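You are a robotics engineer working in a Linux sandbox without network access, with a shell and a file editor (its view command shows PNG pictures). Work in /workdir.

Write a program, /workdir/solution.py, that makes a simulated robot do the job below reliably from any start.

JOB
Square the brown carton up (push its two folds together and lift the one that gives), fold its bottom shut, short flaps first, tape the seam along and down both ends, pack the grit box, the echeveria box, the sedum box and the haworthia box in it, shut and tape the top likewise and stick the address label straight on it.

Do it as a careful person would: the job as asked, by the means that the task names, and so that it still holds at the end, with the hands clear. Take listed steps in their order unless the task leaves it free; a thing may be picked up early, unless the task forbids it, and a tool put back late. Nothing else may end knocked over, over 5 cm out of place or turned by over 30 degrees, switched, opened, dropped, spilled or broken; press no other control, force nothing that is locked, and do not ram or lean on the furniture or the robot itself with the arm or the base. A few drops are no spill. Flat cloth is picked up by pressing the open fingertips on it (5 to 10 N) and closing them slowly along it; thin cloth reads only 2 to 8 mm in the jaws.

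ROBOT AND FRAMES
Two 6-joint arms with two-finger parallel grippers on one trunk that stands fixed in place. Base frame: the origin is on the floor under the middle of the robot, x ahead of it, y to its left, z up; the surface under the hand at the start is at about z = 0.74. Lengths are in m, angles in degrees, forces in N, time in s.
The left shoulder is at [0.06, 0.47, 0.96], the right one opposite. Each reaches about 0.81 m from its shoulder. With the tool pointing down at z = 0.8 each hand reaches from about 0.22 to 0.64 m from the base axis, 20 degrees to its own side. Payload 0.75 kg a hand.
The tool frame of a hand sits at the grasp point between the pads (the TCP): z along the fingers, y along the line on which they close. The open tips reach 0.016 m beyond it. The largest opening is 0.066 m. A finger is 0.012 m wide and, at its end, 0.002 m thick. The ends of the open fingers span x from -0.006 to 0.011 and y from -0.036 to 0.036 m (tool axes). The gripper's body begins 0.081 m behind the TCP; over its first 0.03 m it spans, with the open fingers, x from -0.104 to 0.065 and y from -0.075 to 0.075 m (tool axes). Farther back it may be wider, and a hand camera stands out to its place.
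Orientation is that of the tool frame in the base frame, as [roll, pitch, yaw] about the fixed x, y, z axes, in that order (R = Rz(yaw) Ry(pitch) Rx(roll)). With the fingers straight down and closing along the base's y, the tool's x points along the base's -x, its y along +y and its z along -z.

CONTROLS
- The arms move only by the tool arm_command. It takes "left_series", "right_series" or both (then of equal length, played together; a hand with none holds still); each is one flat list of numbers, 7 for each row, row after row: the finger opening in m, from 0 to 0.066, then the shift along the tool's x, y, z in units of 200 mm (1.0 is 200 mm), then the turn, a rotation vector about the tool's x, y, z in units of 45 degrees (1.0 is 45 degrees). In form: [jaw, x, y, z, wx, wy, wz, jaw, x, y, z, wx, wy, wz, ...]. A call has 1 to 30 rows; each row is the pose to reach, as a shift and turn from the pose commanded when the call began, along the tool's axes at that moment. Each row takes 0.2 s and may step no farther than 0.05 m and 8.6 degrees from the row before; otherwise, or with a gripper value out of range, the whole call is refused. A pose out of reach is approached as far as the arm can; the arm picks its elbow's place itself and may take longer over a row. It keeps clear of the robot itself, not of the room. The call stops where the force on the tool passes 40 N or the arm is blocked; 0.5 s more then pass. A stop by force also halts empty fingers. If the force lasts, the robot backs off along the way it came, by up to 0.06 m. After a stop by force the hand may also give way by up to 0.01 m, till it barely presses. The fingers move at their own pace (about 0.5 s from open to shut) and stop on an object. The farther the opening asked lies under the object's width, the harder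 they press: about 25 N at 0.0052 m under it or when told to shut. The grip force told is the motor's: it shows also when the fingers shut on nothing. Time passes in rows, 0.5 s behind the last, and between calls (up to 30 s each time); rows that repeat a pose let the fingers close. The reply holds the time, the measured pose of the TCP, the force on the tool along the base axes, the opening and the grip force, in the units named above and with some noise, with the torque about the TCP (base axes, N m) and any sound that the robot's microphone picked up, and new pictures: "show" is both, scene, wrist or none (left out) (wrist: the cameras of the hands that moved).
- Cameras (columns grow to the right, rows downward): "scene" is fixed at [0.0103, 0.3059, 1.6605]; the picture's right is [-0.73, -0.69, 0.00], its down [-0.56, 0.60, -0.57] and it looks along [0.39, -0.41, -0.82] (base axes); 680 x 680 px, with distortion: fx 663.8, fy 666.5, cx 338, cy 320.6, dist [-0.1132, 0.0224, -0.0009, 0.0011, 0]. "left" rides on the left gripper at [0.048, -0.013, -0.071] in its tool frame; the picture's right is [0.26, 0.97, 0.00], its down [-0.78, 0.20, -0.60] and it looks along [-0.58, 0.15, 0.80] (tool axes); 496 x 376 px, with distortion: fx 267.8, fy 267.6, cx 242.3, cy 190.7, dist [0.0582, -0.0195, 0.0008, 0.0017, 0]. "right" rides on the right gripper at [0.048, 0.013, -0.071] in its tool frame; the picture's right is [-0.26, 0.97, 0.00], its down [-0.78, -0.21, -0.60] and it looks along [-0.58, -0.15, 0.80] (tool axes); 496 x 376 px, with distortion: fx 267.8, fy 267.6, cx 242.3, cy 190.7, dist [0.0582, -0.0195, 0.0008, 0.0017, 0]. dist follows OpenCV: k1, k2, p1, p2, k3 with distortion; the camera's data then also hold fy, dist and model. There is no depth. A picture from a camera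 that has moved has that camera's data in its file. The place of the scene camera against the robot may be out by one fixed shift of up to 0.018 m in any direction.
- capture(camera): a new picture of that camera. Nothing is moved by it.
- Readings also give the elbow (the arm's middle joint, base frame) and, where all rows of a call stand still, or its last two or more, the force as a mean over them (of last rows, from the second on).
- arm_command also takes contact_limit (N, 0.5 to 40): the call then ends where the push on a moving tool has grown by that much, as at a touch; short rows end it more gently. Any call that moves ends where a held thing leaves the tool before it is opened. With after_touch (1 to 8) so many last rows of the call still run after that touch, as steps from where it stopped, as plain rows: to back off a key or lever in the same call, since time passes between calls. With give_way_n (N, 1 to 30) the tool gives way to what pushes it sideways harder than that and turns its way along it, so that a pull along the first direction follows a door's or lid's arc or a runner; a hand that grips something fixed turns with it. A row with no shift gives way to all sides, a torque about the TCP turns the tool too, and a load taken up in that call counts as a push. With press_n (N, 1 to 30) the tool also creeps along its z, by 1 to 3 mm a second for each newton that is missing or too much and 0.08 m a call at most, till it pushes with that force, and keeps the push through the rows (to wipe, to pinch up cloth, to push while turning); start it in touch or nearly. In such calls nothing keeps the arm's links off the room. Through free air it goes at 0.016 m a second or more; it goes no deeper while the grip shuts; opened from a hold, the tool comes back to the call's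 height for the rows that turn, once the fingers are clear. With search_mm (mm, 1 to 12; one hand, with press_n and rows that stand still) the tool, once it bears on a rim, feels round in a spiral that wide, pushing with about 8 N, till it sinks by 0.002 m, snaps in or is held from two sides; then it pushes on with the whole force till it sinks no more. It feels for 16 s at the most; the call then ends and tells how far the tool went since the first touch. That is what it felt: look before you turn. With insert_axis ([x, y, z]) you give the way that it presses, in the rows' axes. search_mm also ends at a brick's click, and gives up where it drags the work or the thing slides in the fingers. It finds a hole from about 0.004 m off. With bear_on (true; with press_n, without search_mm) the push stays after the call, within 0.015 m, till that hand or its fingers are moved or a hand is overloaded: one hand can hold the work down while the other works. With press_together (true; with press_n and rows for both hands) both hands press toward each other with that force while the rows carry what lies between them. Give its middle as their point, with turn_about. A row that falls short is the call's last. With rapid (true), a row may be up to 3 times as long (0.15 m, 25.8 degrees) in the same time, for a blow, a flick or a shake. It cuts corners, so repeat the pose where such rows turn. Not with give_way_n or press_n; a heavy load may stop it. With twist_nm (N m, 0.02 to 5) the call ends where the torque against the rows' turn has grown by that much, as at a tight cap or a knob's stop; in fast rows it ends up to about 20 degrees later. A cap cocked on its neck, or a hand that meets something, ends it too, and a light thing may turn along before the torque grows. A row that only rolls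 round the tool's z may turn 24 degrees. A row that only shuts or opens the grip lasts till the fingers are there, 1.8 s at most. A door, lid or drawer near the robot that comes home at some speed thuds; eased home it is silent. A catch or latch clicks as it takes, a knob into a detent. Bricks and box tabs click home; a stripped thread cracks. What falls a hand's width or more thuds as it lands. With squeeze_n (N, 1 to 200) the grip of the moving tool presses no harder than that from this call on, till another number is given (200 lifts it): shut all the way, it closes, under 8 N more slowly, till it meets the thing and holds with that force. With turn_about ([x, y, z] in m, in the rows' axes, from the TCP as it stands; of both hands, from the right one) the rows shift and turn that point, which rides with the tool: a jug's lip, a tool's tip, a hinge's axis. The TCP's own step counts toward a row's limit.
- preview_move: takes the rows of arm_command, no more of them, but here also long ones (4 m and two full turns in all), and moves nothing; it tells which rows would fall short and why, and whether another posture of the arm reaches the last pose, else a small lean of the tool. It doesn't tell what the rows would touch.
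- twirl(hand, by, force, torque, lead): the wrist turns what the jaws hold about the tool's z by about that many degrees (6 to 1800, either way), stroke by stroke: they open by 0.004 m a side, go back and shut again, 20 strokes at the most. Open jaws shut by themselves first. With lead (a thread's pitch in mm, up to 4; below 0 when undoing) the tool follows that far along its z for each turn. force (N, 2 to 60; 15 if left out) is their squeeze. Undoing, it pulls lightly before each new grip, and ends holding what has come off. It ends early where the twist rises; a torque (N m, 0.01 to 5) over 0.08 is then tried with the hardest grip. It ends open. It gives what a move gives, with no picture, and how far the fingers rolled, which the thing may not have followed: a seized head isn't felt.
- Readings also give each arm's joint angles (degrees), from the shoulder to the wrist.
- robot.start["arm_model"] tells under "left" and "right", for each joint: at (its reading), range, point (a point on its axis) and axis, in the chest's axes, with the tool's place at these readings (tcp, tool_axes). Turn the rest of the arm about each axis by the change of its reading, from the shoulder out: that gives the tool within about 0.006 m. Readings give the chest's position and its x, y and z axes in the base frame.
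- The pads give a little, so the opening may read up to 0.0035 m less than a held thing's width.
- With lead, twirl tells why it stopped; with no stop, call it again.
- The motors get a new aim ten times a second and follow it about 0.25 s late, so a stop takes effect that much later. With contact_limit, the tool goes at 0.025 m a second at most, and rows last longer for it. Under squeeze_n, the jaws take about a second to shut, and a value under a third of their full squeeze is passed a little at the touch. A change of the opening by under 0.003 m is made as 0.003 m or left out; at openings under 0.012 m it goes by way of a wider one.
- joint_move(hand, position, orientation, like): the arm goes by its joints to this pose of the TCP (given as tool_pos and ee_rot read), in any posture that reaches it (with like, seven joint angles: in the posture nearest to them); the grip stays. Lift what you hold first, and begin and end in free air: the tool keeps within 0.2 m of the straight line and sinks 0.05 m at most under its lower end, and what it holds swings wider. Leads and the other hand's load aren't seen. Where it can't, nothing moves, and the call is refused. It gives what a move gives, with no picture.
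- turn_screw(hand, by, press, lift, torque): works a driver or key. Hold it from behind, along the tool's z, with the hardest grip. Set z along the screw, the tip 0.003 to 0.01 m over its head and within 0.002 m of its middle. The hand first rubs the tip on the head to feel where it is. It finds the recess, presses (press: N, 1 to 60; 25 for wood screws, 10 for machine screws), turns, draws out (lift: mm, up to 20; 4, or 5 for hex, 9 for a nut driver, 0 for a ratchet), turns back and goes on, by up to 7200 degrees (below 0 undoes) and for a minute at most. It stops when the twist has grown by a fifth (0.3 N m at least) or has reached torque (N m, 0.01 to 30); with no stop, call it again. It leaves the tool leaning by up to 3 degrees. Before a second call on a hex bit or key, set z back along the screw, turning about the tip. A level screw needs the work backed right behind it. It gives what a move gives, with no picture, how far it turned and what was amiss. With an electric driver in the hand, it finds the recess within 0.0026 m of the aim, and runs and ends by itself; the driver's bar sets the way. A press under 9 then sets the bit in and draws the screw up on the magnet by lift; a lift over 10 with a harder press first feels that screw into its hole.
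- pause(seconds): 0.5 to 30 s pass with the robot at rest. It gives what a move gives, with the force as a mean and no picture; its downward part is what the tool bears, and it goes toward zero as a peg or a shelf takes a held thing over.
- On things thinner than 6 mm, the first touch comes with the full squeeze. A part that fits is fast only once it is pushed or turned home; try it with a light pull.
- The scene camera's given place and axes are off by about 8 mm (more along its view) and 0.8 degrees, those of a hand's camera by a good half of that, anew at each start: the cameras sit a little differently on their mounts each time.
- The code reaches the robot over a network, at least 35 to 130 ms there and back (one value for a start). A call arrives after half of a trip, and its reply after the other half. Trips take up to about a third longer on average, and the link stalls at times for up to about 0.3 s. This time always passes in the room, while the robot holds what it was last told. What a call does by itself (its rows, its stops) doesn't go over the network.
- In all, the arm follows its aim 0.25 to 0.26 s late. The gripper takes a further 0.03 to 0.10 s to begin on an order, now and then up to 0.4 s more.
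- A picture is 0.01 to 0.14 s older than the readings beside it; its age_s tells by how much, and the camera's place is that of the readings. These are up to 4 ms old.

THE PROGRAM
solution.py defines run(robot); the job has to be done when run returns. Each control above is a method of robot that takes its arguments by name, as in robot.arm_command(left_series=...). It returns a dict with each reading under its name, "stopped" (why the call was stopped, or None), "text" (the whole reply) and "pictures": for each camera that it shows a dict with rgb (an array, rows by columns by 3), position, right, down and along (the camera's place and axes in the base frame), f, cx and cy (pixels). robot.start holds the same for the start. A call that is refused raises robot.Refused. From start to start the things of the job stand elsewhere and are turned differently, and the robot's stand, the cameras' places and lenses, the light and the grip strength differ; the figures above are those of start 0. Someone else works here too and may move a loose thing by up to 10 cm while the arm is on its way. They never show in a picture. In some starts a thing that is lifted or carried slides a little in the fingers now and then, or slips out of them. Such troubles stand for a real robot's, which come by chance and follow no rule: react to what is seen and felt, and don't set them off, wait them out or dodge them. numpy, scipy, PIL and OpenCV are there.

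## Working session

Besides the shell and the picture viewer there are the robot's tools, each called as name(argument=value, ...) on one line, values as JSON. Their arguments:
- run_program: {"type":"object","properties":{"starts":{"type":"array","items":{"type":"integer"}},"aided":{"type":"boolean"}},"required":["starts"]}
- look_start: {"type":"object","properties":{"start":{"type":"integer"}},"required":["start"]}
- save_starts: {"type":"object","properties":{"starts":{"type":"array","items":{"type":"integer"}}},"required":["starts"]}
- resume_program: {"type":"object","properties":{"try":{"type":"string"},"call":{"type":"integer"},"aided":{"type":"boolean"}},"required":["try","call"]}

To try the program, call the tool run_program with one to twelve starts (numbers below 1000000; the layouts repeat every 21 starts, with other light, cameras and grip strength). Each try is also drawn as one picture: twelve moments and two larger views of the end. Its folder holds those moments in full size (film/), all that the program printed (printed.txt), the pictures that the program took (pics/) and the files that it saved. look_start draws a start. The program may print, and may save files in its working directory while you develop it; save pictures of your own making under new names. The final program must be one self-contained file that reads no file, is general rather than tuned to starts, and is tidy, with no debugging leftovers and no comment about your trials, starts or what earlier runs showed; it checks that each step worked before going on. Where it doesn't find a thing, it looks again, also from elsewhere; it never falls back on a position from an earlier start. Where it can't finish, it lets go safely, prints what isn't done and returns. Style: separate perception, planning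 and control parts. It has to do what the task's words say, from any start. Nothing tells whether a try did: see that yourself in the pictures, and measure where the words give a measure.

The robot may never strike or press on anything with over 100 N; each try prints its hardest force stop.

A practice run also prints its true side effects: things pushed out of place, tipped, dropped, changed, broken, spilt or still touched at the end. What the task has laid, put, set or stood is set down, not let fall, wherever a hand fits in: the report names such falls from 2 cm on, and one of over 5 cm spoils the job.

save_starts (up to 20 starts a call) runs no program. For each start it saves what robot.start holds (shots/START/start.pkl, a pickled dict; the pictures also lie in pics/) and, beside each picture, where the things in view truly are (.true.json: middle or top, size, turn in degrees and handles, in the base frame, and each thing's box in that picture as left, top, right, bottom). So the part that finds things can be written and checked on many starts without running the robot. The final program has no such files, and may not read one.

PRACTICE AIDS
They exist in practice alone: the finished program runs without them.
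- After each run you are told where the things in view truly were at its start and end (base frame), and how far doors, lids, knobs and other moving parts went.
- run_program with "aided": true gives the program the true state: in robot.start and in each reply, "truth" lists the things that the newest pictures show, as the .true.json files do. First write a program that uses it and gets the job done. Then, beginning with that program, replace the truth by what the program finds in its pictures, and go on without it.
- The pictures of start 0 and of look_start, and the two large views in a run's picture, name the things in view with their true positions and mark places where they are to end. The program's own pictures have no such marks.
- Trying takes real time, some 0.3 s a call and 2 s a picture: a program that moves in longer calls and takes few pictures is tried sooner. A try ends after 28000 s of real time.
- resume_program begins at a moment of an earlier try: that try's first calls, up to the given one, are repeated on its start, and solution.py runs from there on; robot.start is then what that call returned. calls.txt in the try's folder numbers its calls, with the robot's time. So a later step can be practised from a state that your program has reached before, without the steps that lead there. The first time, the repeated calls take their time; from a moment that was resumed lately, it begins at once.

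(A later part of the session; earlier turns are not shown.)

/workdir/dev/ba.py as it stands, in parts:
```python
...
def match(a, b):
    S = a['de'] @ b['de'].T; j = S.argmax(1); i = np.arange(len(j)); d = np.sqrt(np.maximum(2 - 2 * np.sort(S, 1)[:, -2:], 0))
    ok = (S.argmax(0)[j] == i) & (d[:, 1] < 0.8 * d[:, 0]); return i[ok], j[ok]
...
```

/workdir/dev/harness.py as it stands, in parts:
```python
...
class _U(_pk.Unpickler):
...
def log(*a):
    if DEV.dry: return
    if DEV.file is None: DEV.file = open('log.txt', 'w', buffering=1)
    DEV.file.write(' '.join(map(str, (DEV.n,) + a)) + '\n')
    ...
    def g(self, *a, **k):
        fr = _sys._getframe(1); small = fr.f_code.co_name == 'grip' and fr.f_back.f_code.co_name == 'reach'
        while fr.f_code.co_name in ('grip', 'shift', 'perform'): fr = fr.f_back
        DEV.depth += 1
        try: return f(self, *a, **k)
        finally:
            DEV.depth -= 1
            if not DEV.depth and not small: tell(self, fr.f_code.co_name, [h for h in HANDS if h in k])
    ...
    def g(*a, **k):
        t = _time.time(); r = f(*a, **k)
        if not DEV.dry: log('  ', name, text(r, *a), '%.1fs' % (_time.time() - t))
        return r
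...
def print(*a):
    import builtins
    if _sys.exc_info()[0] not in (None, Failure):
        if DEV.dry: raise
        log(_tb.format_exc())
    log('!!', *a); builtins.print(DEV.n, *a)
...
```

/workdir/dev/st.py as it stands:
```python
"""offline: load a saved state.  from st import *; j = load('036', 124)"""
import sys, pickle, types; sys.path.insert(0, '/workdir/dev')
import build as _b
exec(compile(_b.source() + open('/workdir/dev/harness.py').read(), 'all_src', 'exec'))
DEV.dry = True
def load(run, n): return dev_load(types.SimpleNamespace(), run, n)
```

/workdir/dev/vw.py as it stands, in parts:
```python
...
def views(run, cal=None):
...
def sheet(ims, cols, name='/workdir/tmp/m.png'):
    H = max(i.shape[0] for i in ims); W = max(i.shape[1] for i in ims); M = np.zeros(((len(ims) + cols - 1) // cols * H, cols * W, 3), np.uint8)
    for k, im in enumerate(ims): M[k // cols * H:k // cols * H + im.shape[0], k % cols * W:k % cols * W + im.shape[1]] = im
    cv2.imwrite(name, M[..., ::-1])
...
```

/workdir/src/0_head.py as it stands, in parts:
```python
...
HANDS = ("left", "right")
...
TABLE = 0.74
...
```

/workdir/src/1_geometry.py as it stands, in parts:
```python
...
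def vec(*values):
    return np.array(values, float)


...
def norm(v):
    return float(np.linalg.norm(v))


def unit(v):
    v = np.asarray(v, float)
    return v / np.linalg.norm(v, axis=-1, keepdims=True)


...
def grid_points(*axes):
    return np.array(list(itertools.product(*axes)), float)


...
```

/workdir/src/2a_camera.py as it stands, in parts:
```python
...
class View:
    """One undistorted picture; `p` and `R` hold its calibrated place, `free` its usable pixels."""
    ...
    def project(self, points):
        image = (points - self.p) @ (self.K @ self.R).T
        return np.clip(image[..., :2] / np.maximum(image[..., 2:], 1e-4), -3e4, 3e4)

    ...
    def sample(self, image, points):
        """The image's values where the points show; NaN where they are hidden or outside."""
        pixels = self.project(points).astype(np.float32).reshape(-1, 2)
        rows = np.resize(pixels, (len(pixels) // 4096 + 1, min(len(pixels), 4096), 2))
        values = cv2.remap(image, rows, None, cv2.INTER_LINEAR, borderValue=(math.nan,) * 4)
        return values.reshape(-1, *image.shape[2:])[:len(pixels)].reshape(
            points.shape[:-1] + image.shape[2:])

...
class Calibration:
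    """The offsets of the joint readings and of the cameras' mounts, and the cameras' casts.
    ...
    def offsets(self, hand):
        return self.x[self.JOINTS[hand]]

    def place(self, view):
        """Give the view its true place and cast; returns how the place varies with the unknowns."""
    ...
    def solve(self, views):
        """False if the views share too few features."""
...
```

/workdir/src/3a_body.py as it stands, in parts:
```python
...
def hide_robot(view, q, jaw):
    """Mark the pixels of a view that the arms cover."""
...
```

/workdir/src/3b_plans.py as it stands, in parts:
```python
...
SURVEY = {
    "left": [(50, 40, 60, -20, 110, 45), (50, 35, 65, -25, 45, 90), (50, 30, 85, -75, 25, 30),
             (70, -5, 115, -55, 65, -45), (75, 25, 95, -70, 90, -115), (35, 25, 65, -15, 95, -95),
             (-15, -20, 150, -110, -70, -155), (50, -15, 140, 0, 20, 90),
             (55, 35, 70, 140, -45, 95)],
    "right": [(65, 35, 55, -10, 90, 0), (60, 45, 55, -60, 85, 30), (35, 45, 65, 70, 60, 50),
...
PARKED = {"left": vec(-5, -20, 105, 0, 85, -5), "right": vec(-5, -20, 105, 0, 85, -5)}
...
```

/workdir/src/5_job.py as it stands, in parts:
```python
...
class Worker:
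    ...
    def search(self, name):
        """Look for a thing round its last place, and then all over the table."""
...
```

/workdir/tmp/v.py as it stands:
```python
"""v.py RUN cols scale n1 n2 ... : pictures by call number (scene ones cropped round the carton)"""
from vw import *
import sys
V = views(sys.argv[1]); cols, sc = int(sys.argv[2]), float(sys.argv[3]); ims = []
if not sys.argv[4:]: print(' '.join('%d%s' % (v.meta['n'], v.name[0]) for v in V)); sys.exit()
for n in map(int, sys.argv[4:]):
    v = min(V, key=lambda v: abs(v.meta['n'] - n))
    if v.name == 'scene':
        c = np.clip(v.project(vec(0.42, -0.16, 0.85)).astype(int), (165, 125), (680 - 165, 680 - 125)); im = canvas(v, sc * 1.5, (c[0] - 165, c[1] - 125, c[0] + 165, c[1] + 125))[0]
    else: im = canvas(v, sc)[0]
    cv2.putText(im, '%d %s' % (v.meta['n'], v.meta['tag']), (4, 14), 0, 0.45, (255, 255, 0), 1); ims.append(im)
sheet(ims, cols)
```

```bash
cd /workdir; cat > tmp/ro.py <<'E'
import re,glob,sys
import numpy as np
for f in sorted(sum([glob.glob('/workdir/runs/%s*/log.txt'%r) for r in sys.argv[1:]],[])):
    L=open(f).read().split('\n'); 
    for i,l in enumerate(L):
        if 'find_held_gun' in l:
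            R=[x for x in L[i:i+60] if re.match(r'\d+ roll',x)]
            out=[]
            for x in R[:9]:
                m=re.search(r'e\[(.*?)\].*true \[(.*?)\]\?? est \[(.*?)\]',x)
                e,t,s=[np.array(list(map(int,g.split()))) for g in m.groups()]
                out.append((x.split()[1],e,t,s))
            if not out: continue
            k=[n for n,o in enumerate(out) if o[0]=='roll']
            print(f.split('/')[-2], l.split()[0], 'sure',l.split('sure ')[1][:4],'bring err',out[0][2]-out[0][3],'start',out[k[1]][2] if len(k)>1 else '', 'climb', (out[k[2]][2],out[k[2]][1]) if len(k)>2 else '', 'half', out[k[3]][2] if len(k)>3 else '')
E
python3 tmp/ro.py 075 076 077 | sed 's/array//g; s/  */ /g'
```

```text
075_start1 415 sure 4.36 bring err [-5 0 3] start [127 -2 -47] climb (([111, 4, 15]), ([ 2, -2, -2])) half [21 4 15]
075_start1 536 sure 4.53 bring err [-1 -3 3] start [127 -2 -46] climb (([108, -5, 14]), ([ 0, -1, -3])) half [23 1 14]
075_start1 1055 sure 4.30 bring err [ 2 -7 3] start [126 -9 -41] climb (([111, -6, 14]), ([ 1, 0, -3])) half [29 -3 14]
075_start1 1179 sure 4.74 bring err [15 6 12] start [126 -5 -37] climb (([108, -6, 14]), ([ 0, -2, -4])) half [24 -2 14]
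075_start1 1322 sure 4.74 bring err [ 2 -5 3] start [126 -5 -41] climb (([109, -6, 14]), ([ 1, -1, -4])) half [26 -7 14]
075_start19 410 sure 1.84 bring err [0 6 1] start [125 5 -47] climb (([102, 5, 14]), ([ 1, -1, 0])) half [14 5 15]
075_start19 876 sure 2.00 bring err [-1 -4 -1] start [126 1 -49] climb (([103, 0, 15]), ([ 0, -1, 2])) half [17 -2 15]
075_start2 376 sure 3.79 bring err [ 0 2 -3] start [127 5 -46] climb (([116, 3, 15]), ([ 3, -5, 2])) half [21 2 15]
075_start2 895 sure 3.61 bring err [ 1 -1 -4] start [126 0 -47] climb (([119, -1, 11]), ([ 4, -7, 0])) half [23 2 14]
075_start20 435 sure 3.51 bring err [ 1 4 -2] start [127 5 -49] climb (([106, 7, 14]), ([ 2, -1, 1])) half [15 3 14]
075_start20 912 sure 3.32 bring err [-2 -4 -2] start [126 -3 -52] climb (([105, 0, 14]), ([ 3, -1, 3])) half [16 0 14]
075_start4 484 sure 3.74 bring err [ 0 -2 -2] start [127 -1 -50] climb (([121, -7, 11]), ([ 4, -7, -6])) half [119 2 9]
075_start5 380 sure 1.13 bring err [ 1 5 -4] start [127 4 -51] climb (([109, 6, 15]), ([ 2, -2, 3])) half [15 1 14]
075_start5 903 sure 0.74 bring err [ 0 1 -1] start [126 -1 -48] climb (([105, 1, 15]), ([ 1, -1, 2])) half [20 3 15]
075_start6 376 sure 4.07 bring err [ 1 2 -2] start [126 1 -45] climb (([109, 2, 14]), ([ 2, -1, 2])) half [20 0 15]
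075_start6 857 sure 4.01 bring err [ 1 -1 -2] start [127 -4 -45] climb (([108, 0, 14]), ([0, 0, 1])) half [21 -1 15]
075_start7 375 sure 3.43 bring err [ 1 1 -1] start [126 2 -44] climb (([109, 1, 14]), ([ 2, -2, -1])) half [20 -2 15]
075_start7 860 sure 3.71 bring err [-1 -4 -1] start [125 -3 -47] climb (([108, 1, 14]), ([ 1, -1, 2])) half [23 0 14]
076_start1 373 sure 4.44 bring err [-5 1 5] start [126 1 -48] climb (([107, 0, 14]), ([ 1, -1, -3])) half [22 -2 14]
076_start1 842 sure 4.43 bring err [21 6 10] start [126 -11 -45] climb (([105, -5, 14]), ([ 0, 0, -3])) half [21 -3 15]
076_start10 376 sure 4.56 bring err [ 0 4 -4] start [126 4 -51] climb (([107, 5, 14]), ([ 2, -2, 3])) half [20 4 15]
076_start11 372 sure 1.81 bring err [-1 0 -4] start [126 1 -45] climb (([110, 2, 14]), ([1, 0, 1])) half [21 3 15]
076_start12 463 sure 3.75 bring err [ 2 4 -2] start [126 4 -41] climb (([112, 6, 14]), ([ 2, -2, 1])) half [21 3 15]
076_start12 1649 sure 3.88 bring err [ 0 -2 -2] start [127 -1 -48] climb (([116, 2, 14]), ([ 2, -3, 2])) half [27 1 14]
076_start4 378 sure 3.79 bring err [ 2 2 -3] start [127 2 -52] climb (([109, 4, 15]), ([ 1, -2, 1])) half [17 2 15]
076_start4 936 sure 3.93 bring err [1 6 0] start [159 3 -49] climb (([125, 2, -49]), ([0, 2, 3])) half [109 5 14]
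076_start4 1047 sure 4.01 bring err [ 2 2 -3] start [125 2 -49] climb (([109, 5, 14]), ([ 1, -1, 0])) half [22 4 15]
076_start7 374 sure 3.08 bring err [ 1 -1 -1] start [126 3 -44] climb (([108, 2, 14]), ([ 2, -2, 0])) half [18 0 15]
076_start7 834 sure 3.85 bring err [ 0 -6 -1] start [125 -6 -44] climb (([108, -6, 15]), ([ 0, -1, 2])) half [24 -1 14]
076_start8 443 sure 1.25 bring err [0 6 1] start [126 5 -44] climb (([109, 5, 14]), ([ 1, -3, -1])) half [20 2 15]
076_start8 980 sure 1.49 bring err [-2 -1 0] start [127 -4 -45] climb (([115, 1, 14]), ([ 3, -3, 0])) half [22 3 15]
076_start9 406 sure 5.29 bring err [-1 4 3] start [125 2 -41] climb (([108, 1, 14]), ([ 2, -2, -2])) half [22 0 14]
076_start9 897 sure 5.45 bring err [ 0 -2 3] start [125 -2 -41] climb (([105, -3, 15]), ([ 1, 0, -2])) half [21 -2 14]
077_start14 393 sure 1.35 bring err [ 1 4 -5] start [127 4 -48] climb (([120, 0, 11]), ([ 3, -6, -1])) half [16 7 14]
077_start14 1082 sure 0.09 bring err [ 4 -4 -3] start [126 -7 -42] climb (([107, -1, 15]), ([ 0, -1, 0])) half [20 2 15]
077_start15 412 sure 3.87 bring err [1 1 0] start [127 0 -48] climb (([111, -2, 14]), ([ 3, -4, 0])) half [14 -2 15]
077_start16 463 sure 3.92 bring err [ 2 5 -3] start [126 2 -46] climb (([108, 3, 14]), ([ 2, -2, 0])) half [20 2 15]
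077_start16 942 sure 4.14 bring err [ 4 0 -3] start [127 -1 -47] climb (([107, 2, 14]), ([ 1, -1, 0])) half [22 1 15]
077_start17 358 sure 4.30 bring err [ 1 6 -2] start [126 5 -46] climb (([110, 4, 14]), ([ 1, -2, 2])) half [21 5 15]
077_start17 833 sure 4.14 bring err [ 4 0 -3] start [126 2 -45] climb (([106, 7, 14]), ([1, 0, 2])) half [21 5 14]
077_start22 400 sure 1.34 bring err [ 2 -2 1] start [125 -1 -42] climb (([112, 0, 15]), ([ 2, -1, -3])) half [21 2 15]
077_start22 910 sure 2.51 bring err [ 1 -3 3] start [126 -3 -42] climb (([112, 1, 14]), ([ 1, -2, -3])) half [25 0 14]
077_start3 375 sure 2.24 bring err [ 1 5 -4] start [126 5 -47] climb (([117, 2, 12]), ([ 4, -7, -1])) half [21 7 14]
077_start3 970 sure 2.66 bring err [ 1 -1 -5] start [126 -3 -45] climb (([108, -3, 14]), ([ 1, -2, 1])) half [22 -2 15]
077_start31 380 sure 5.24 bring err [-7 17 -7] start [126 14 -54] climb (([127, 5, -10]), ([ 3, -10, -12])) half [152 14 -54]
077_start31 486 sure 5.28 bring err [-4 13 -9] start [126 13 -55] climb (([126, 4, -2]), ([ 4, -8, -6])) half [150 11 -53]
077_start31 592 sure 5.23 bring err [-7 12 -9] start [126 9 -58] climb (([127, 2, -2]), ([ 4, -8, -5])) half [151 9 -53]
077_start31 698 sure 5.21 bring err [ -7 9 -10] start [127 8 -58] climb (([128, -1, -4]), ([ 4, -10, -5])) half 
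```

```bash
cd /workdir; ./py tmp/v.py 077_start31 3 1.0 379 380 382 386 389 393
```

```text
(no output)
```

View /workdir/tmp/m.png

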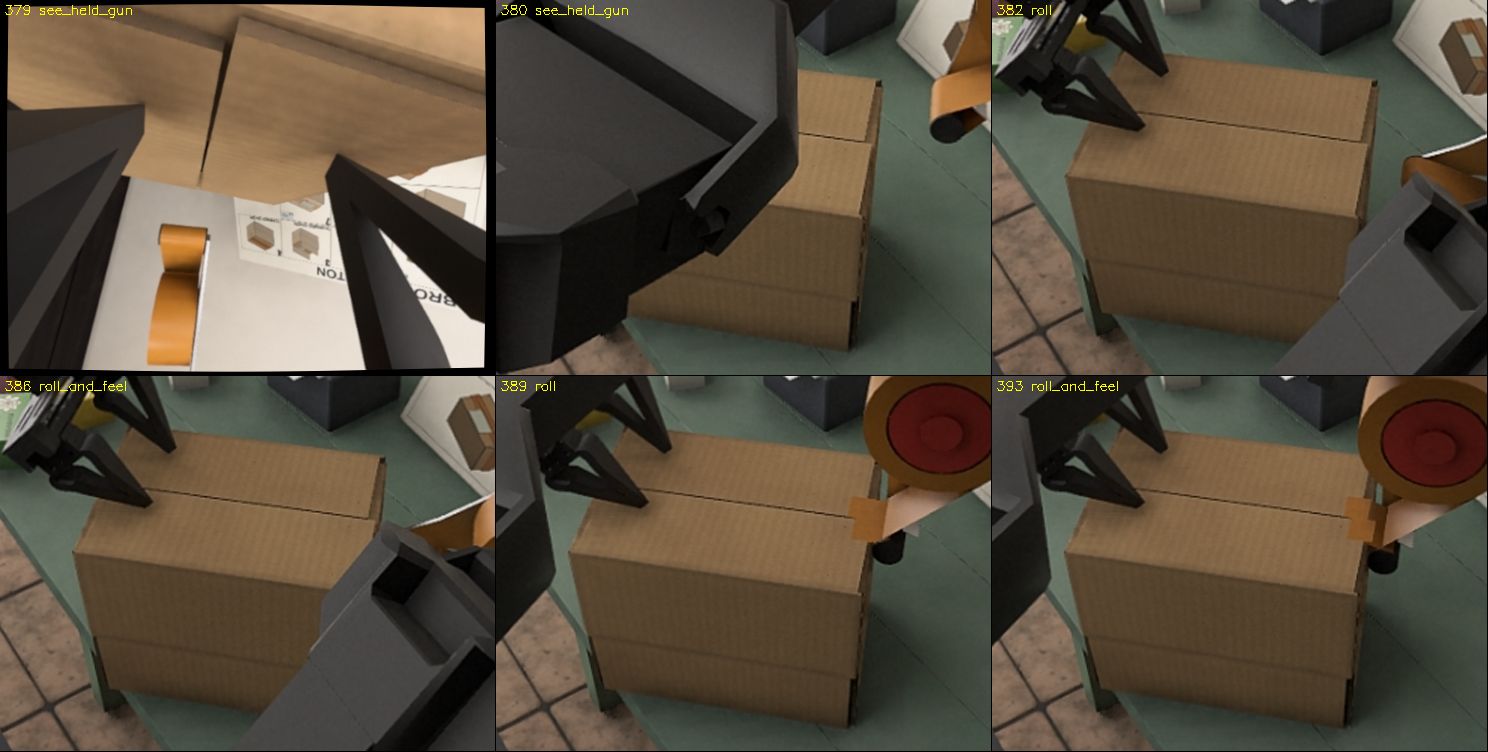

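```bash
cd /workdir; cat > tmp/cal1.py <<'E'
from vw import *
import sys, time
run=sys.argv[1]
V=views(run)
print([ (v.meta['n'],v.name[0]) for v in V[:40]])
import vw
x0=vw.CAL.x.copy()
def show(x): return 'L %s m %s %s\n   R %s m %s %s\n   S %s %s'%(np.round(x[:6],2),np.round(x[6:9]*1000,1),np.round(x[9:12],2),np.round(x[12:18],2),np.round(x[18:21]*1000,1),np.round(x[21:24],2),np.round(x[24:27]*1000,1),np.round(x[27:30],2))
print('run',show(x0))
S=[v for v in V if v.meta['stage']=='find the things' and not v.meta['quick']]
print(len(S))
_adj=Calibration.adjust
def adj(self,views,marks,tracks,coarse):
    _adj(self,views,marks,tracks,coarse)
    if not coarse: print(' tracks',len(tracks),np.bincount([v for t in tracks for v,_ in t],minlength=len(views)))
Calibration.adjust=adj
for sub in (S[:19],S):
    C=Calibration(); t=time.time(); C.solve(sub); print(len(sub),show(C.x),'%.0fs'%(time.time()-t)); print('sd ',show(np.sqrt(np.diag(C.covariance))))
E
./py tmp/cal1.py 077_start31; ./py tmp/cal1.py 077_start15
```

```text
0 [(7, 's'), (12, 'l'), (15, 'l'), (18, 'l'), (22, 'l'), (26, 'l'), (30, 'l'), (38, 'l'), (43, 'l'), (50, 'l'), (62, 'r'), (65, 'r'), (70, 'r'), (75, 'r'), (83, 'r'), (88, 'r'), (92, 'r'), (96, 'r'), (103, 'r'), (113, 'r'), (117, 'r'), (120, 'r'), (126, 'l'), (129, 'l'), (133, 'l'), (137, 's'), (142, 'l'), (144, 's'), (146, 'l'), (148, 's'), (150, 's'), (154, 's'), (156, 's'), (158, 's'), (160, 's'), (166, 'l'), (167, 'r'), (168, 's'), (170, 's'), (172, 's')]
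0 run L [-0.16 -0.15 -0.13  1.69 -0.94 -2.42] m [-4.   1.8  3.6] [-0.2  -0.23  0.02]
   R [-0.19  0.08 -0.56 -0.78  1.11  0.94] m [-2.6  0.3  1.8] [-0.17  0.02  0.01]
   S [-6.2 -4.5 -0.9] [-0.55  0.45 -0.15]
0 26
0  tracks 915 [ 37 114 107 206 276 116  94 149 157  81 141 181  42 149  79 165 144 140  55]
0 19 L [-0.15 -0.15 -0.14  1.7  -0.93 -2.42] m [-4.   1.8  3.6] [-0.2  -0.22  0.02]
   R [-0.19  0.08 -0.56 -0.78  1.1   0.93] m [-2.7  0.2  1.8] [-0.17  0.03  0.01]
   S [-5.7 -5.  -0.6] [-0.55  0.52 -0.26] 2s
0 sd  L [0.02 0.05 0.04 0.02 0.02 0.25] m [0.2 0.3 0.3] [0.03 0.03 0.25]
   R [0.02 0.05 0.04 0.02 0.02 0.25] m [0.3 0.4 0.3] [0.04 0.05 0.25]
   S [10.4 10.6 10.8] [0.38 0.43 0.37]
0  tracks 1417 [ 51 137 111 208 352 178 118 209 203  91 216 180  53 151  92 167 144 179  60 140  17  34 232 243 317  57]
0 26 L [-0.16 -0.15 -0.13  1.7  -0.94 -2.39] m [-3.9  1.7  3.7] [-0.22 -0.25  0.02]
   R [-0.18  0.08 -0.55 -0.78  1.1   0.93] m [-2.6  0.2  1.8] [-0.17  0.03  0.01]
   S [-18.4  -6.5  -8.1] [-0.4   0.09 -0.4 ] 3s
0 sd  L [0.02 0.04 0.03 0.02 0.01 0.25] m [0.1 0.2 0.2] [0.02 0.02 0.25]
   R [0.02 0.04 0.03 0.01 0.01 0.25] m [0.3 0.3 0.2] [0.03 0.03 0.25]
   S [2.6 2.8 3.6] [0.16 0.11 0.18]
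0 [(7, 's'), (12, 'l'), (15, 'l'), (18, 'l'), (22, 'l'), (26, 'l'), (30, 'l'), (38, 'l'), (43, 'l'), (50, 'l'), (62, 'r'), (65, 'r'), (70, 'r'), (75, 'r'), (83, 'r'), (88, 'r'), (92, 'r'), (96, 'r'), (103, 'r'), (113, 'r'), (117, 'r'), (120, 'r'), (126, 'l'), (129, 'l'), (133, 'l'), (137, 's'), (142, 'l'), (144, 's'), (146, 'l'), (148, 's'), (150, 's'), (154, 's'), (156, 's'), (158, 's'), (160, 's'), (166, 'l'), (167, 'r'), (168, 's'), (170, 's'), (172, 's')]
0 run L [-0.52 -0.13  0.58 -0.24  2.2   2.15] m [-0.6  0.1 -1.4] [-0.33  0.19 -0.01]
   R [-0.59  0.11 -0.24  3.28  1.3  -0.19] m [-4.4 -2.4  6.3] [-0.02 -0.46  0.01]
   S [ 0.1 -5.1 -0.1] [-0.93  0.28  0.65]
0 26
0  tracks 975 [216  77 150 182 209 115  64 112 106 109 118 199 134 157  90 196 214 125  99]
0 19 L [-0.53 -0.13  0.58 -0.25  2.2   2.14] m [-0.5  0.1 -1.4] [-0.32  0.19 -0.01]
   R [-0.6   0.09 -0.22  3.29  1.3  -0.22] m [-4.1 -2.6  6.4] [-0.04 -0.49  0.01]
   S [ 0.3 -5.3  0.1] [-0.94  0.29  0.66] 3s
0 sd  L [0.02 0.05 0.04 0.02 0.02 0.25] m [0.2 0.3 0.3] [0.03 0.03 0.25]
   R [0.02 0.05 0.04 0.02 0.01 0.25] m [0.3 0.4 0.2] [0.04 0.04 0.25]
   S [2.6 2.  2. ] [0.13 0.12 0.14]
0  tracks 1504 [238  92 157 183 273 162  97 193 185 118 176 206 145 169 102 205 217 142 100 130  18  44 189 267 296 259]
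0 26 L [-0.53 -0.12  0.58 -0.28  2.18  2.13] m [-0.5 -0.1 -1.1] [-0.36  0.13 -0.  ]
   R [-0.56  0.   -0.15  3.3   1.28 -0.21] m [-4.7 -2.7  5.9] [-0.06 -0.37  0.01]
   S [ 1.4 -4.2 -0.8] [-0.91  0.35  0.69] 5s
0 sd  L [0.02 0.04 0.03 0.02 0.01 0.25] m [0.1 0.3 0.2] [0.02 0.02 0.25]
   R [0.02 0.04 0.03 0.01 0.01 0.25] m [0.3 0.3 0.2] [0.03 0.04 0.25]
   S [1.5 1.2 1.1] [0.08 0.07 0.08]
```

```bash
cd /workdir; cat > tmp/cal2.py <<'E'
from vw import *
import sys, time, vw, pickle
def some(run, last):
    d='/workdir/runs/'+run; x,M=pickle.load(open(d+'/views.pkl','rb')); M=[m for m in M if m['n']<=last]
    F=sorted(glob.glob(d+'/pics/*.png'),key=lambda f:int(f.split('/')[-1].split('_')[0]))[:len(M)+6]; ims={}
    for f in F:
        im=cv2.imread(f)[...,::-1].copy(); ims.setdefault(int(im.astype(np.int64).sum()),im)
    C=Calibration(); C.x=x; out=[]
    for m in M:
        if m['sum'] not in ims: continue
        K=m['K']; pic=dict(rgb=ims[m['sum']],position=m['told'][0],right=m['told'][1][0],down=m['told'][1][1],along=m['told'][1][2],f=K[0,0],fy=K[1,1],cx=K[0,2],cy=K[1,2],dist=m['dist'])
        v=View(m['name'],pic,None if m['name']=='scene' else m['read'][m['name']]); C.place(v); v.meta=m
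        hide_robot(v,{h:m['read'][h]+C.offsets(h) for h in HANDS},m['jaw']); out.append(v)
    return out
if __name__=='__main__':
  P=grid_points((0.35,0.55),(-0.3,0),(0.74,1.0))
  for run in sys.argv[1:]:
    S=[v for v in some(run,145) if v.meta['stage']=='find the things' and not v.meta['quick']]
    out=[]
    for sub in (S[:19],S[:26]):
        C=Calibration(); C.solve(sub); v=S[0]; sl=C.place(v)
        # lateral uncertainty of rays at P
        u=[]
        for p in P:
            r=p-v.p; d=unit(r); J=sl[:3]+np.cross(sl[3:].T,r).T; J=J-np.outer(d,d@J); u.append(np.sqrt(np.trace(J@C.covariance@J.T)))
        out.append((v.project(P)*np.linalg.norm(P-v.p,axis=1)[:,None]/v.K[0,0],max(u),C.x.copy()))
    print(run,len(S),'sd19 %.1f sd26 %.1f shift %.1f'%(1000*out[0][1],1000*out[1][1],1000*np.linalg.norm((S[0].project(P)*0+out[0][0]/1-out[1][0]),axis=1).max()), np.round(1000*out[0][2][24:27]),np.round(1000*out[1][2][24:27]),flush=True)
E
./py tmp/cal2.py $(cd runs; ls -d 07[567]_*)
```

```text
Traceback (most recent call last):
  File "/workdir/tmp/cal2.py", line 27, in <module>
    print(run,len(S),'sd19 %.1f sd26 %.1f shift %.1f'%(1000*out[0][1],1000*out[1][1],1000*np.linalg.norm((S[0].project(P)*0+out[0][0]/1-out[1][0]),axis=1).max()), np.round(1000*out[0][2][24:27]),np.round(1000*out[1][2][24:27]),flush=True)
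    ~~~~~^^^^^^^^^^^^^^^^^^^^^^^^^^^^^^^^^^^^^^^^^^^^^^^^^^^^^^^^^^^^^^^^^^^^^^^^^^^^^^^^^^^^^^^^^^^^^^^^^^^^^^^^^^^^^^^^^^^^^^^^^^^^^^^^^^^^^^^^^^^^^^^^^^^^^^^^^^^^^^^^^^^^^^^^^^^^^^^^^^^^^^^^^^^^^^^^^^^^^^^^^^^^^^^^^^^^^^^^^^^^^^^^^^^^^
TypeError: print() got an unexpected keyword argument 'flush'
```

```bash
cd /workdir; ./py - <<'E'
s=open('tmp/cal2.py').read()
s=s.replace("v.project(P)*np.linalg.norm(P-v.p,axis=1)[:,None]/v.K[0,0],max(u)","v.project(P)*0.95/v.K[0,0],max(u)").replace(",flush=True","").replace("(S[0].project(P)*0+out[0][0]/1-out[1][0])","out[0][0]-out[1][0]")
open('tmp/cal2.py','w').write(s)
E
./py tmp/cal2.py $(cd runs; ls -d 07[567]_*)
```

```text
0 075_start1 26 sd19 1.4 sd26 0.8 shift 1.0 [  7. -10.  -2.] [  6. -10.  -1.]
0 075_start19 26 sd19 1.3 sd26 0.7 shift 0.3 [-5. -9. -8.] [-5. -9. -8.]
0 075_start2 26 sd19 1.6 sd26 0.9 shift 1.2 [ 13.  15. -19.] [ 15.  16. -18.]
0 075_start20 26 sd19 1.7 sd26 0.8 shift 2.4 [-19.  -3.  -4.] [-19.   1.  -1.]
0 075_start4 26 sd19 1.6 sd26 0.8 shift 2.9 [ -4. -11.  -9.] [ -0. -10. -10.]
0 075_start5 26 sd19 1.1 sd26 0.8 shift 0.9 [-11.  -3.   1.] [-10.  -3.   1.]
0 075_start6 26 sd19 1.5 sd26 0.7 shift 0.6 [ 15.   7. -15.] [ 15.   8. -14.]
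0 075_start7 26 sd19 1.5 sd26 0.9 shift 0.6 [25. -7. -0.] [26. -6.  1.]
0 076_start1 26 sd19 1.4 sd26 0.8 shift 0.8 [  7. -10.  -2.] [  6. -10.  -1.]
0 076_start10 26 sd19 2.1 sd26 1.0 shift 1.2 [ -4. -18.  -0.] [ -6. -18.  -0.]
0 076_start11 26 sd19 1.4 sd26 0.9 shift 0.4 [ 6. 10. -6.] [ 6. 10. -5.]
0 076_start12 26 sd19 1.3 sd26 0.7 shift 1.6 [-0. 16. -5.] [-1. 17. -3.]Traceback (most recent call last):
  File "/workdir/tmp/cal2.py", line 18, in <module>
    S=[v for v in some(run,145) if v.meta['stage']=='find the things' and not v.meta['quick']]
                  ~~~~^^^^^^^^^
  File "/workdir/tmp/cal2.py", line 4, in some
    d='/workdir/runs/'+run; x,M=pickle.load(open(d+'/views.pkl','rb')); M=[m for m in M if m['n']<=last]
                                            ~~~~^^^^^^^^^^^^^^^^^^^^^
FileNotFoundError: [Errno 2] No such file or directory: '/workdir/runs/076_start13/views.pkl'
```

```bash
cd /workdir; ./py tmp/cal2.py 076_start7 076_start8 076_start9 077_start13 077_start14 077_start15 077_start16 077_start17 077_start22 077_start3 077_start31; ./py tmp/v.py 077_start31 4 0.75 7 113 117 120 126 129 133 137
```

```text
0 076_start7 26 sd19 1.4 sd26 0.8 shift 1.5 [26. -7.  1.] [26. -6.  1.]
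0 076_start8 26 sd19 1.5 sd26 0.6 shift 1.5 [ 7.  4. -8.] [ 6.  4. -7.]
0 076_start9 26 sd19 0.8 sd26 0.6 shift 0.5 [ 12. -18. -20.] [ 11. -19. -19.]
0 077_start13 26 sd19 1.6 sd26 1.1 shift 0.3 [-8.  9. -3.] [-7.  9. -2.]
0 077_start14 26 sd19 1.2 sd26 0.8 shift 0.5 [ -7.  10. -13.] [ -6.   9. -13.]
0 077_start15 26 sd19 1.6 sd26 0.9 shift 1.1 [ 0. -5.  0.] [ 1. -4. -1.]
0 077_start16 26 sd19 0.9 sd26 0.7 shift 0.7 [-9. -1. -8.] [-11.  -1.  -7.]
0 077_start17 26 sd19 1.5 sd26 0.9 shift 0.6 [-13. -20.  -3.] [-13. -22.  -4.]
0 077_start22 26 sd19 2.2 sd26 1.2 shift 1.6 [  7. -19.   3.] [ 12. -20.   3.]
0 077_start3 26 sd19 1.2 sd26 0.8 shift 0.3 [-11.   2. -20.] [-11.   3. -19.]
0 077_start31 26 sd19 10.5 sd26 2.8 shift 16.2 [-6. -5. -1.] [-18.  -7.  -8.]
```

View /workdir/tmp/m.png

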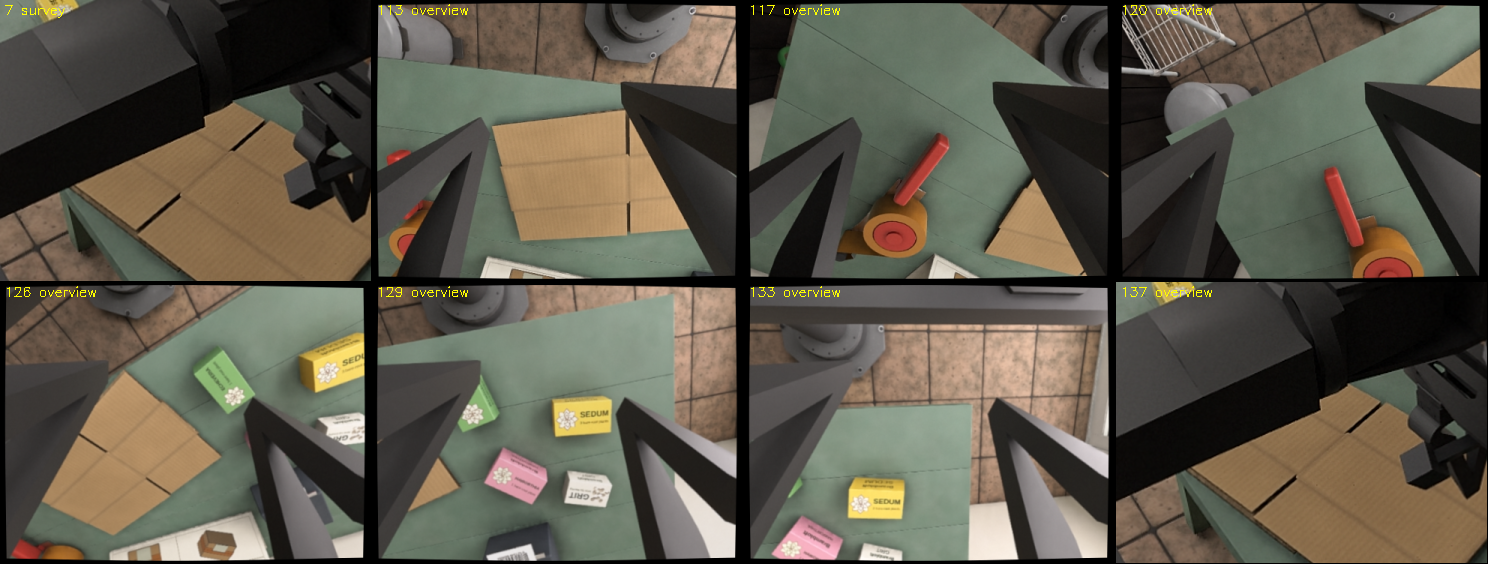

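```bash
cd /workdir; cat > tmp/sc.py <<'E'
from vw import *
import sys, pickle, glob
sys.path.insert(0,'/workdir/tmp')
from cal2 import some
ims=[]
for run in ['077_start31','077_start22','076_start10','077_start13','076_start9','077_start15']:
    S=some(run,8); v=S[0]; print(run,np.round(v.p,2),np.round(v.R[2],2),'free %.2f'%v.free.mean())
    im=v.rgb.copy(); im[~v.free]=im[~v.free]//2+60; ims.append(cv2.resize(im,None,fx=.7,fy=.7))
sheet(ims,3)
E
./py tmp/sc.py; ls shots | wc -l; ls shots | tr '\n' ' '
```

```text
0 077_start31 [ 0.13 -0.63  1.43] [ 0.41  0.58 -0.7 ] free 0.49
0 077_start22 [ 0.16 -0.81  1.84] [ 0.26  0.56 -0.79] free 0.81
0 076_start10 [ 0.14 -0.6   1.48] [ 0.41  0.53 -0.74] free 0.58
0 077_start13 [ 0.35 -0.68  1.54] [ 0.12  0.61 -0.78] free 0.79
0 076_start9 [0.01 0.5  1.88] [ 0.38 -0.46 -0.8 ] free 0.92
0 077_start15 [ 0.4  -0.73  1.5 ] [ 0.12  0.64 -0.75] free 0.84
20
0 1 10 11 12 13 14 15 16 17 18 19 2 3 4 5 6 7 8 9 
```

View /workdir/tmp/m.png

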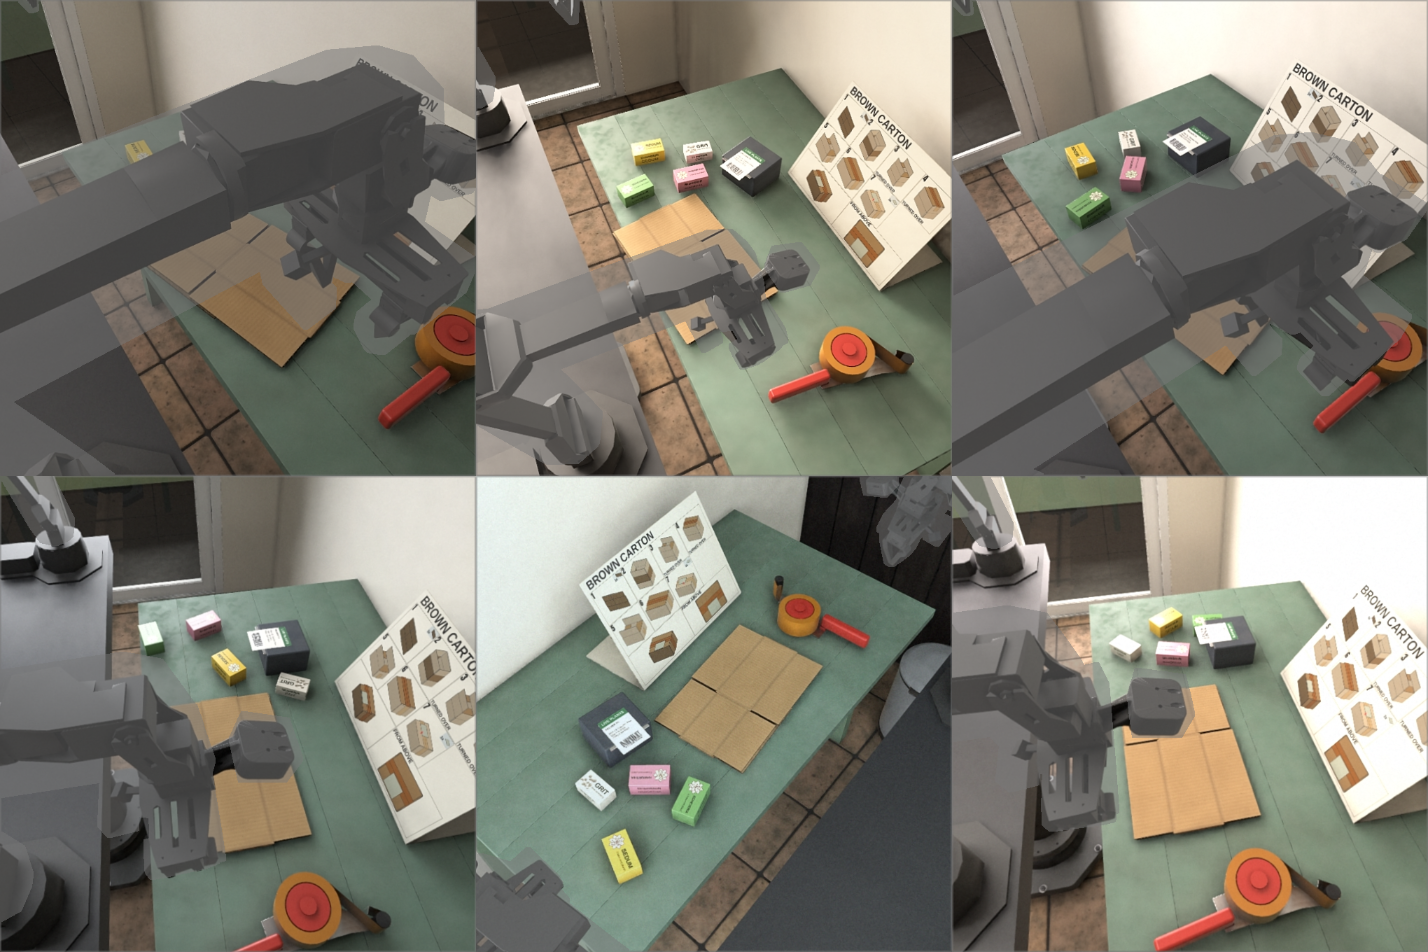

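```bash
cd /workdir; cat > tmp/sc.py <<'E'
from vw import *
import sys, pickle, glob
sys.path.insert(0,'/workdir/tmp')
from cal2 import some
P=np.vstack([grid_points(np.linspace(.3,.7,9),np.linspace(-.6,.35,15),[TABLE]),grid_points([.8],np.linspace(-.42,.06,10),np.linspace(.8,1.05,8))])
for run in ['077_start31','077_start22','076_start10','077_start13','076_start9','077_start15','077_start3','077_start14','077_start16','077_start17']:
    v=some(run,8)[0]; out=[]
    for hand,q in [('right',PARKED['right'])]+[('right',q) for q in SURVEY['right']]:
        v.free[:]=True; hide_robot(v,dict(PARKED,**{hand:vec(*q)}),dict(left=.06,right=.06))
        out.append('%.2f/%.2f'%(v.free.mean(),np.nan_to_num(v.sample(np.float32(v.free),P)).mean()))
    print(run,*out)
E
./py tmp/sc.py
```

```text
0 077_start31 0.51/0.21 0.77/0.90 0.77/0.81 0.79/0.71 0.75/0.87 0.79/0.80 0.63/0.61 0.66/0.51 0.84/0.85 0.77/0.72
0 077_start22 0.83/0.86 0.87/0.94 0.87/0.88 0.88/0.87 0.87/0.89 0.87/0.93 0.84/0.86 0.86/0.86 0.88/0.95 0.88/0.85
0 076_start10 0.60/0.53 0.79/0.92 0.79/0.81 0.82/0.76 0.78/0.86 0.83/0.87 0.72/0.76 0.71/0.70 0.85/0.89 0.80/0.76
0 077_start13 0.81/0.85 0.86/0.94 0.84/0.89 0.84/0.80 0.84/0.92 0.89/0.89 0.72/0.80 0.83/0.78 0.92/0.94 0.83/0.83
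0 076_start9 0.93/1.00 0.88/0.86 0.88/0.84 0.87/0.85 0.87/0.84 0.92/0.95 0.92/1.00 0.90/0.98 0.90/0.93 0.86/0.87
0 077_start15 0.85/0.92 0.91/0.98 0.88/0.93 0.87/0.83 0.89/0.96 0.91/0.94 0.76/0.81 0.87/0.78 0.94/0.98 0.86/0.91
0 077_start3 0.84/0.83 0.86/0.87 0.86/0.80 0.87/0.81 0.86/0.80 0.89/0.88 0.84/0.82 0.86/0.83 0.88/0.90 0.86/0.79
0 077_start14 0.80/0.82 0.85/0.89 0.85/0.82 0.86/0.81 0.85/0.83 0.87/0.90 0.82/0.82 0.84/0.84 0.86/0.92 0.85/0.80
0 077_start16 0.80/0.87 0.95/0.94 0.89/0.87 0.84/0.83 0.90/0.89 0.90/0.91 0.81/0.86 0.84/0.84 0.96/0.94 0.83/0.82
0 077_start17 0.62/0.45 0.80/0.97 0.80/0.91 0.81/0.75 0.79/0.95 0.81/0.83 0.61/0.44 0.71/0.67 0.85/0.92 0.79/0.81
```

```bash
cd /workdir; grep -v "^  " runs/077_start13/log.txt | sed -n 1,90p | cut -c1-230; ./py tmp/v.py 077_start13
```

```text
0 == 0 find the things t=0
138    see flat find survey 26 [431 -236] -90.4 sure 2.14 
138    see gun find survey 26 [466 -560] 10.0 sure 1.63 err [-3 -4] 0
138    find_label [581 65] -91.1 sure 1.63 true [[0.578, 0.07, 0.815], -90.0] 29.1s
138    see label find survey 26 [581 65] -91.1 sure 1.63 err [3 -5] -1
138    see haworthia find survey 26 [431 208] 19.1 sure 1.84 err [4 -3] -1
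138    see sedum find survey 26 [472 36] 114.0 sure 1.95 err [3 -5] -1
138    see echeveria find survey 26 [282 181] 98.6 sure 1.59 err [2 -2] -1
138    see grit find survey 26 [617 -52] 150.4 sure 1.77 err [2 -5] -1
138 == 1 square the carton up t=146
138    squaring_place [431 -161] -90.4 -> [420 -155] -86.0 0.1s
138    best_transfer None 0.1s
138    best_transfer right Grasp(turn=24, lean=-30, tilt=-12, offset=np.float64(0.018)) to [380 110] -165.0 0.5s
144    see grit refit shows_at 1 [615 -50] 150.4 sure 1.54 err [0 -3] -1
146 surround R e[-2 3 9] F[-19 -16 10] w64 | [430 -230 746] -90 Z[1.0 0.0 0.0] bbf=0? fbf=0 lbf=0 lw=2 rbf=0?
148    see grit refit shows_at 1 [615 -49] 150.4 sure 1.44 err [0 -2] -1
150 take_box R e[1 4 7] F[-5 -3 3] w50 | [430 -230 746] -90 Z[1.0 0.0 0.0] bbf=0? fbf=0 lbf=0 lw=2 rbf=0?
151    MOVED grit box [0.619, -0.047, 0.756] 161.0 -> [0.576, -0.05, 0.789] -175.0 tilt 55 since 150 hand 0.10
152 take_box R e[1 -1 -5] F[8 8 -4] w46 | [430 -230 746] -90 Z[1.0 0.0 0.0] bbf=0? fbf=0 lbf=0 lw=2 rbf=0?
153    MOVED grit box [0.576, -0.05, 0.789] -175.0 -> [0.588, -0.038, 0.884] -169.0 tilt 49 since 152 hand 0.14
154    MOVED grit box [0.588, -0.038, 0.884] -169.0 -> [0.34, 0.096, 0.799] -149.0 tilt 56 since 153 hand 0.29
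156 put_box R e[-4 4 4] F[-1 0 1] w46 | [430 -230 746] -90 Z[1.0 0.0 0.0] bbf=0 fbf=0 lbf=0 lw=2 rbf=0
157    MOVED grit box [0.343, 0.094, 0.799] -150.0 -> [0.369, 0.108, 0.78] -139.0 tilt 79 since 156 hand 0.03
158 put_box R e[16 11 37] F[0 -2 14] w45 | [430 -230 746] -90 Z[1.0 0.0 0.0] bbf=0 fbf=0 lbf=0 lw=2 rbf=0
158 !! Could not square the carton up: the grit box does not go down to its place.
159    MOVED grit box [0.369, 0.108, 0.78] -139.0 -> [0.336, 0.082, 0.81] -143.0 tilt 60 since 158 hand 0.07
160 retrace R e[1 -1 -3] F[3 8 -4] w45 | [430 -230 746] -90 Z[1.0 0.0 0.0] bbf=0 fbf=0 lbf=0 lw=2 rbf=0
161 !! While backing out, the right arm cannot follow its way from [ 0.56 -0.04  0.84].
161 !! Could not square the carton up: the right arm cannot follow its way from [ 0.56 -0.04  0.84].
161 !! While backing out, the right arm cannot follow its way from [ 0.56 -0.04  0.84].
161 !! Could not square the carton up: the right arm cannot follow its way from [ 0.56 -0.04  0.84].
161 !! While backing out, the right arm cannot follow its way from [ 0.56 -0.04  0.84].
161 !! Could not square the carton up: the right arm cannot follow its way from [ 0.56 -0.04  0.84].
161 !! While backing out, the right arm cannot follow its way from [ 0.56 -0.04  0.84].
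161 !! GAVE UP at step 1
161 !! end at call 161 real 233 sTraceback (most recent call last):
  File "/workdir/tmp/v.py", line 4, in <module>
    V = views(sys.argv[1]); cols, sc = int(sys.argv[2]), float(sys.argv[3]); ims = []
                                           ~~~~~~~~^^^
IndexError: list index out of range
```

```bash
cd /workdir; ./py tmp/v.py 077_start13 4 0.75 144 146 148 150 152 156 158 137; grep -l "start13\|_start34" -r runs/*/log.txt 2>/dev/null; ls runs | grep start13
```

```text
008_start13
009_start13
010_start13
011_start13
012_start13
013_start13
014_start13
015_start13
016_start13
017_start13
018_start13
019_start13
020_start13
021_start13
022_start13
023_start13
024_start13
025_start13
026_start13
027_start13
028_start13
029_start13
030_start13
031_start13
032_start13
033_start13
034_start13
035_start13
036_start13
037_start13
038_start13
039_start13
040_start13
041_start13
042_start13
043_start13
044_start13
045_start13
046_start13
047_start13
048_start13
049_start13
050_start13
071_start13
076_start13
077_start13
```

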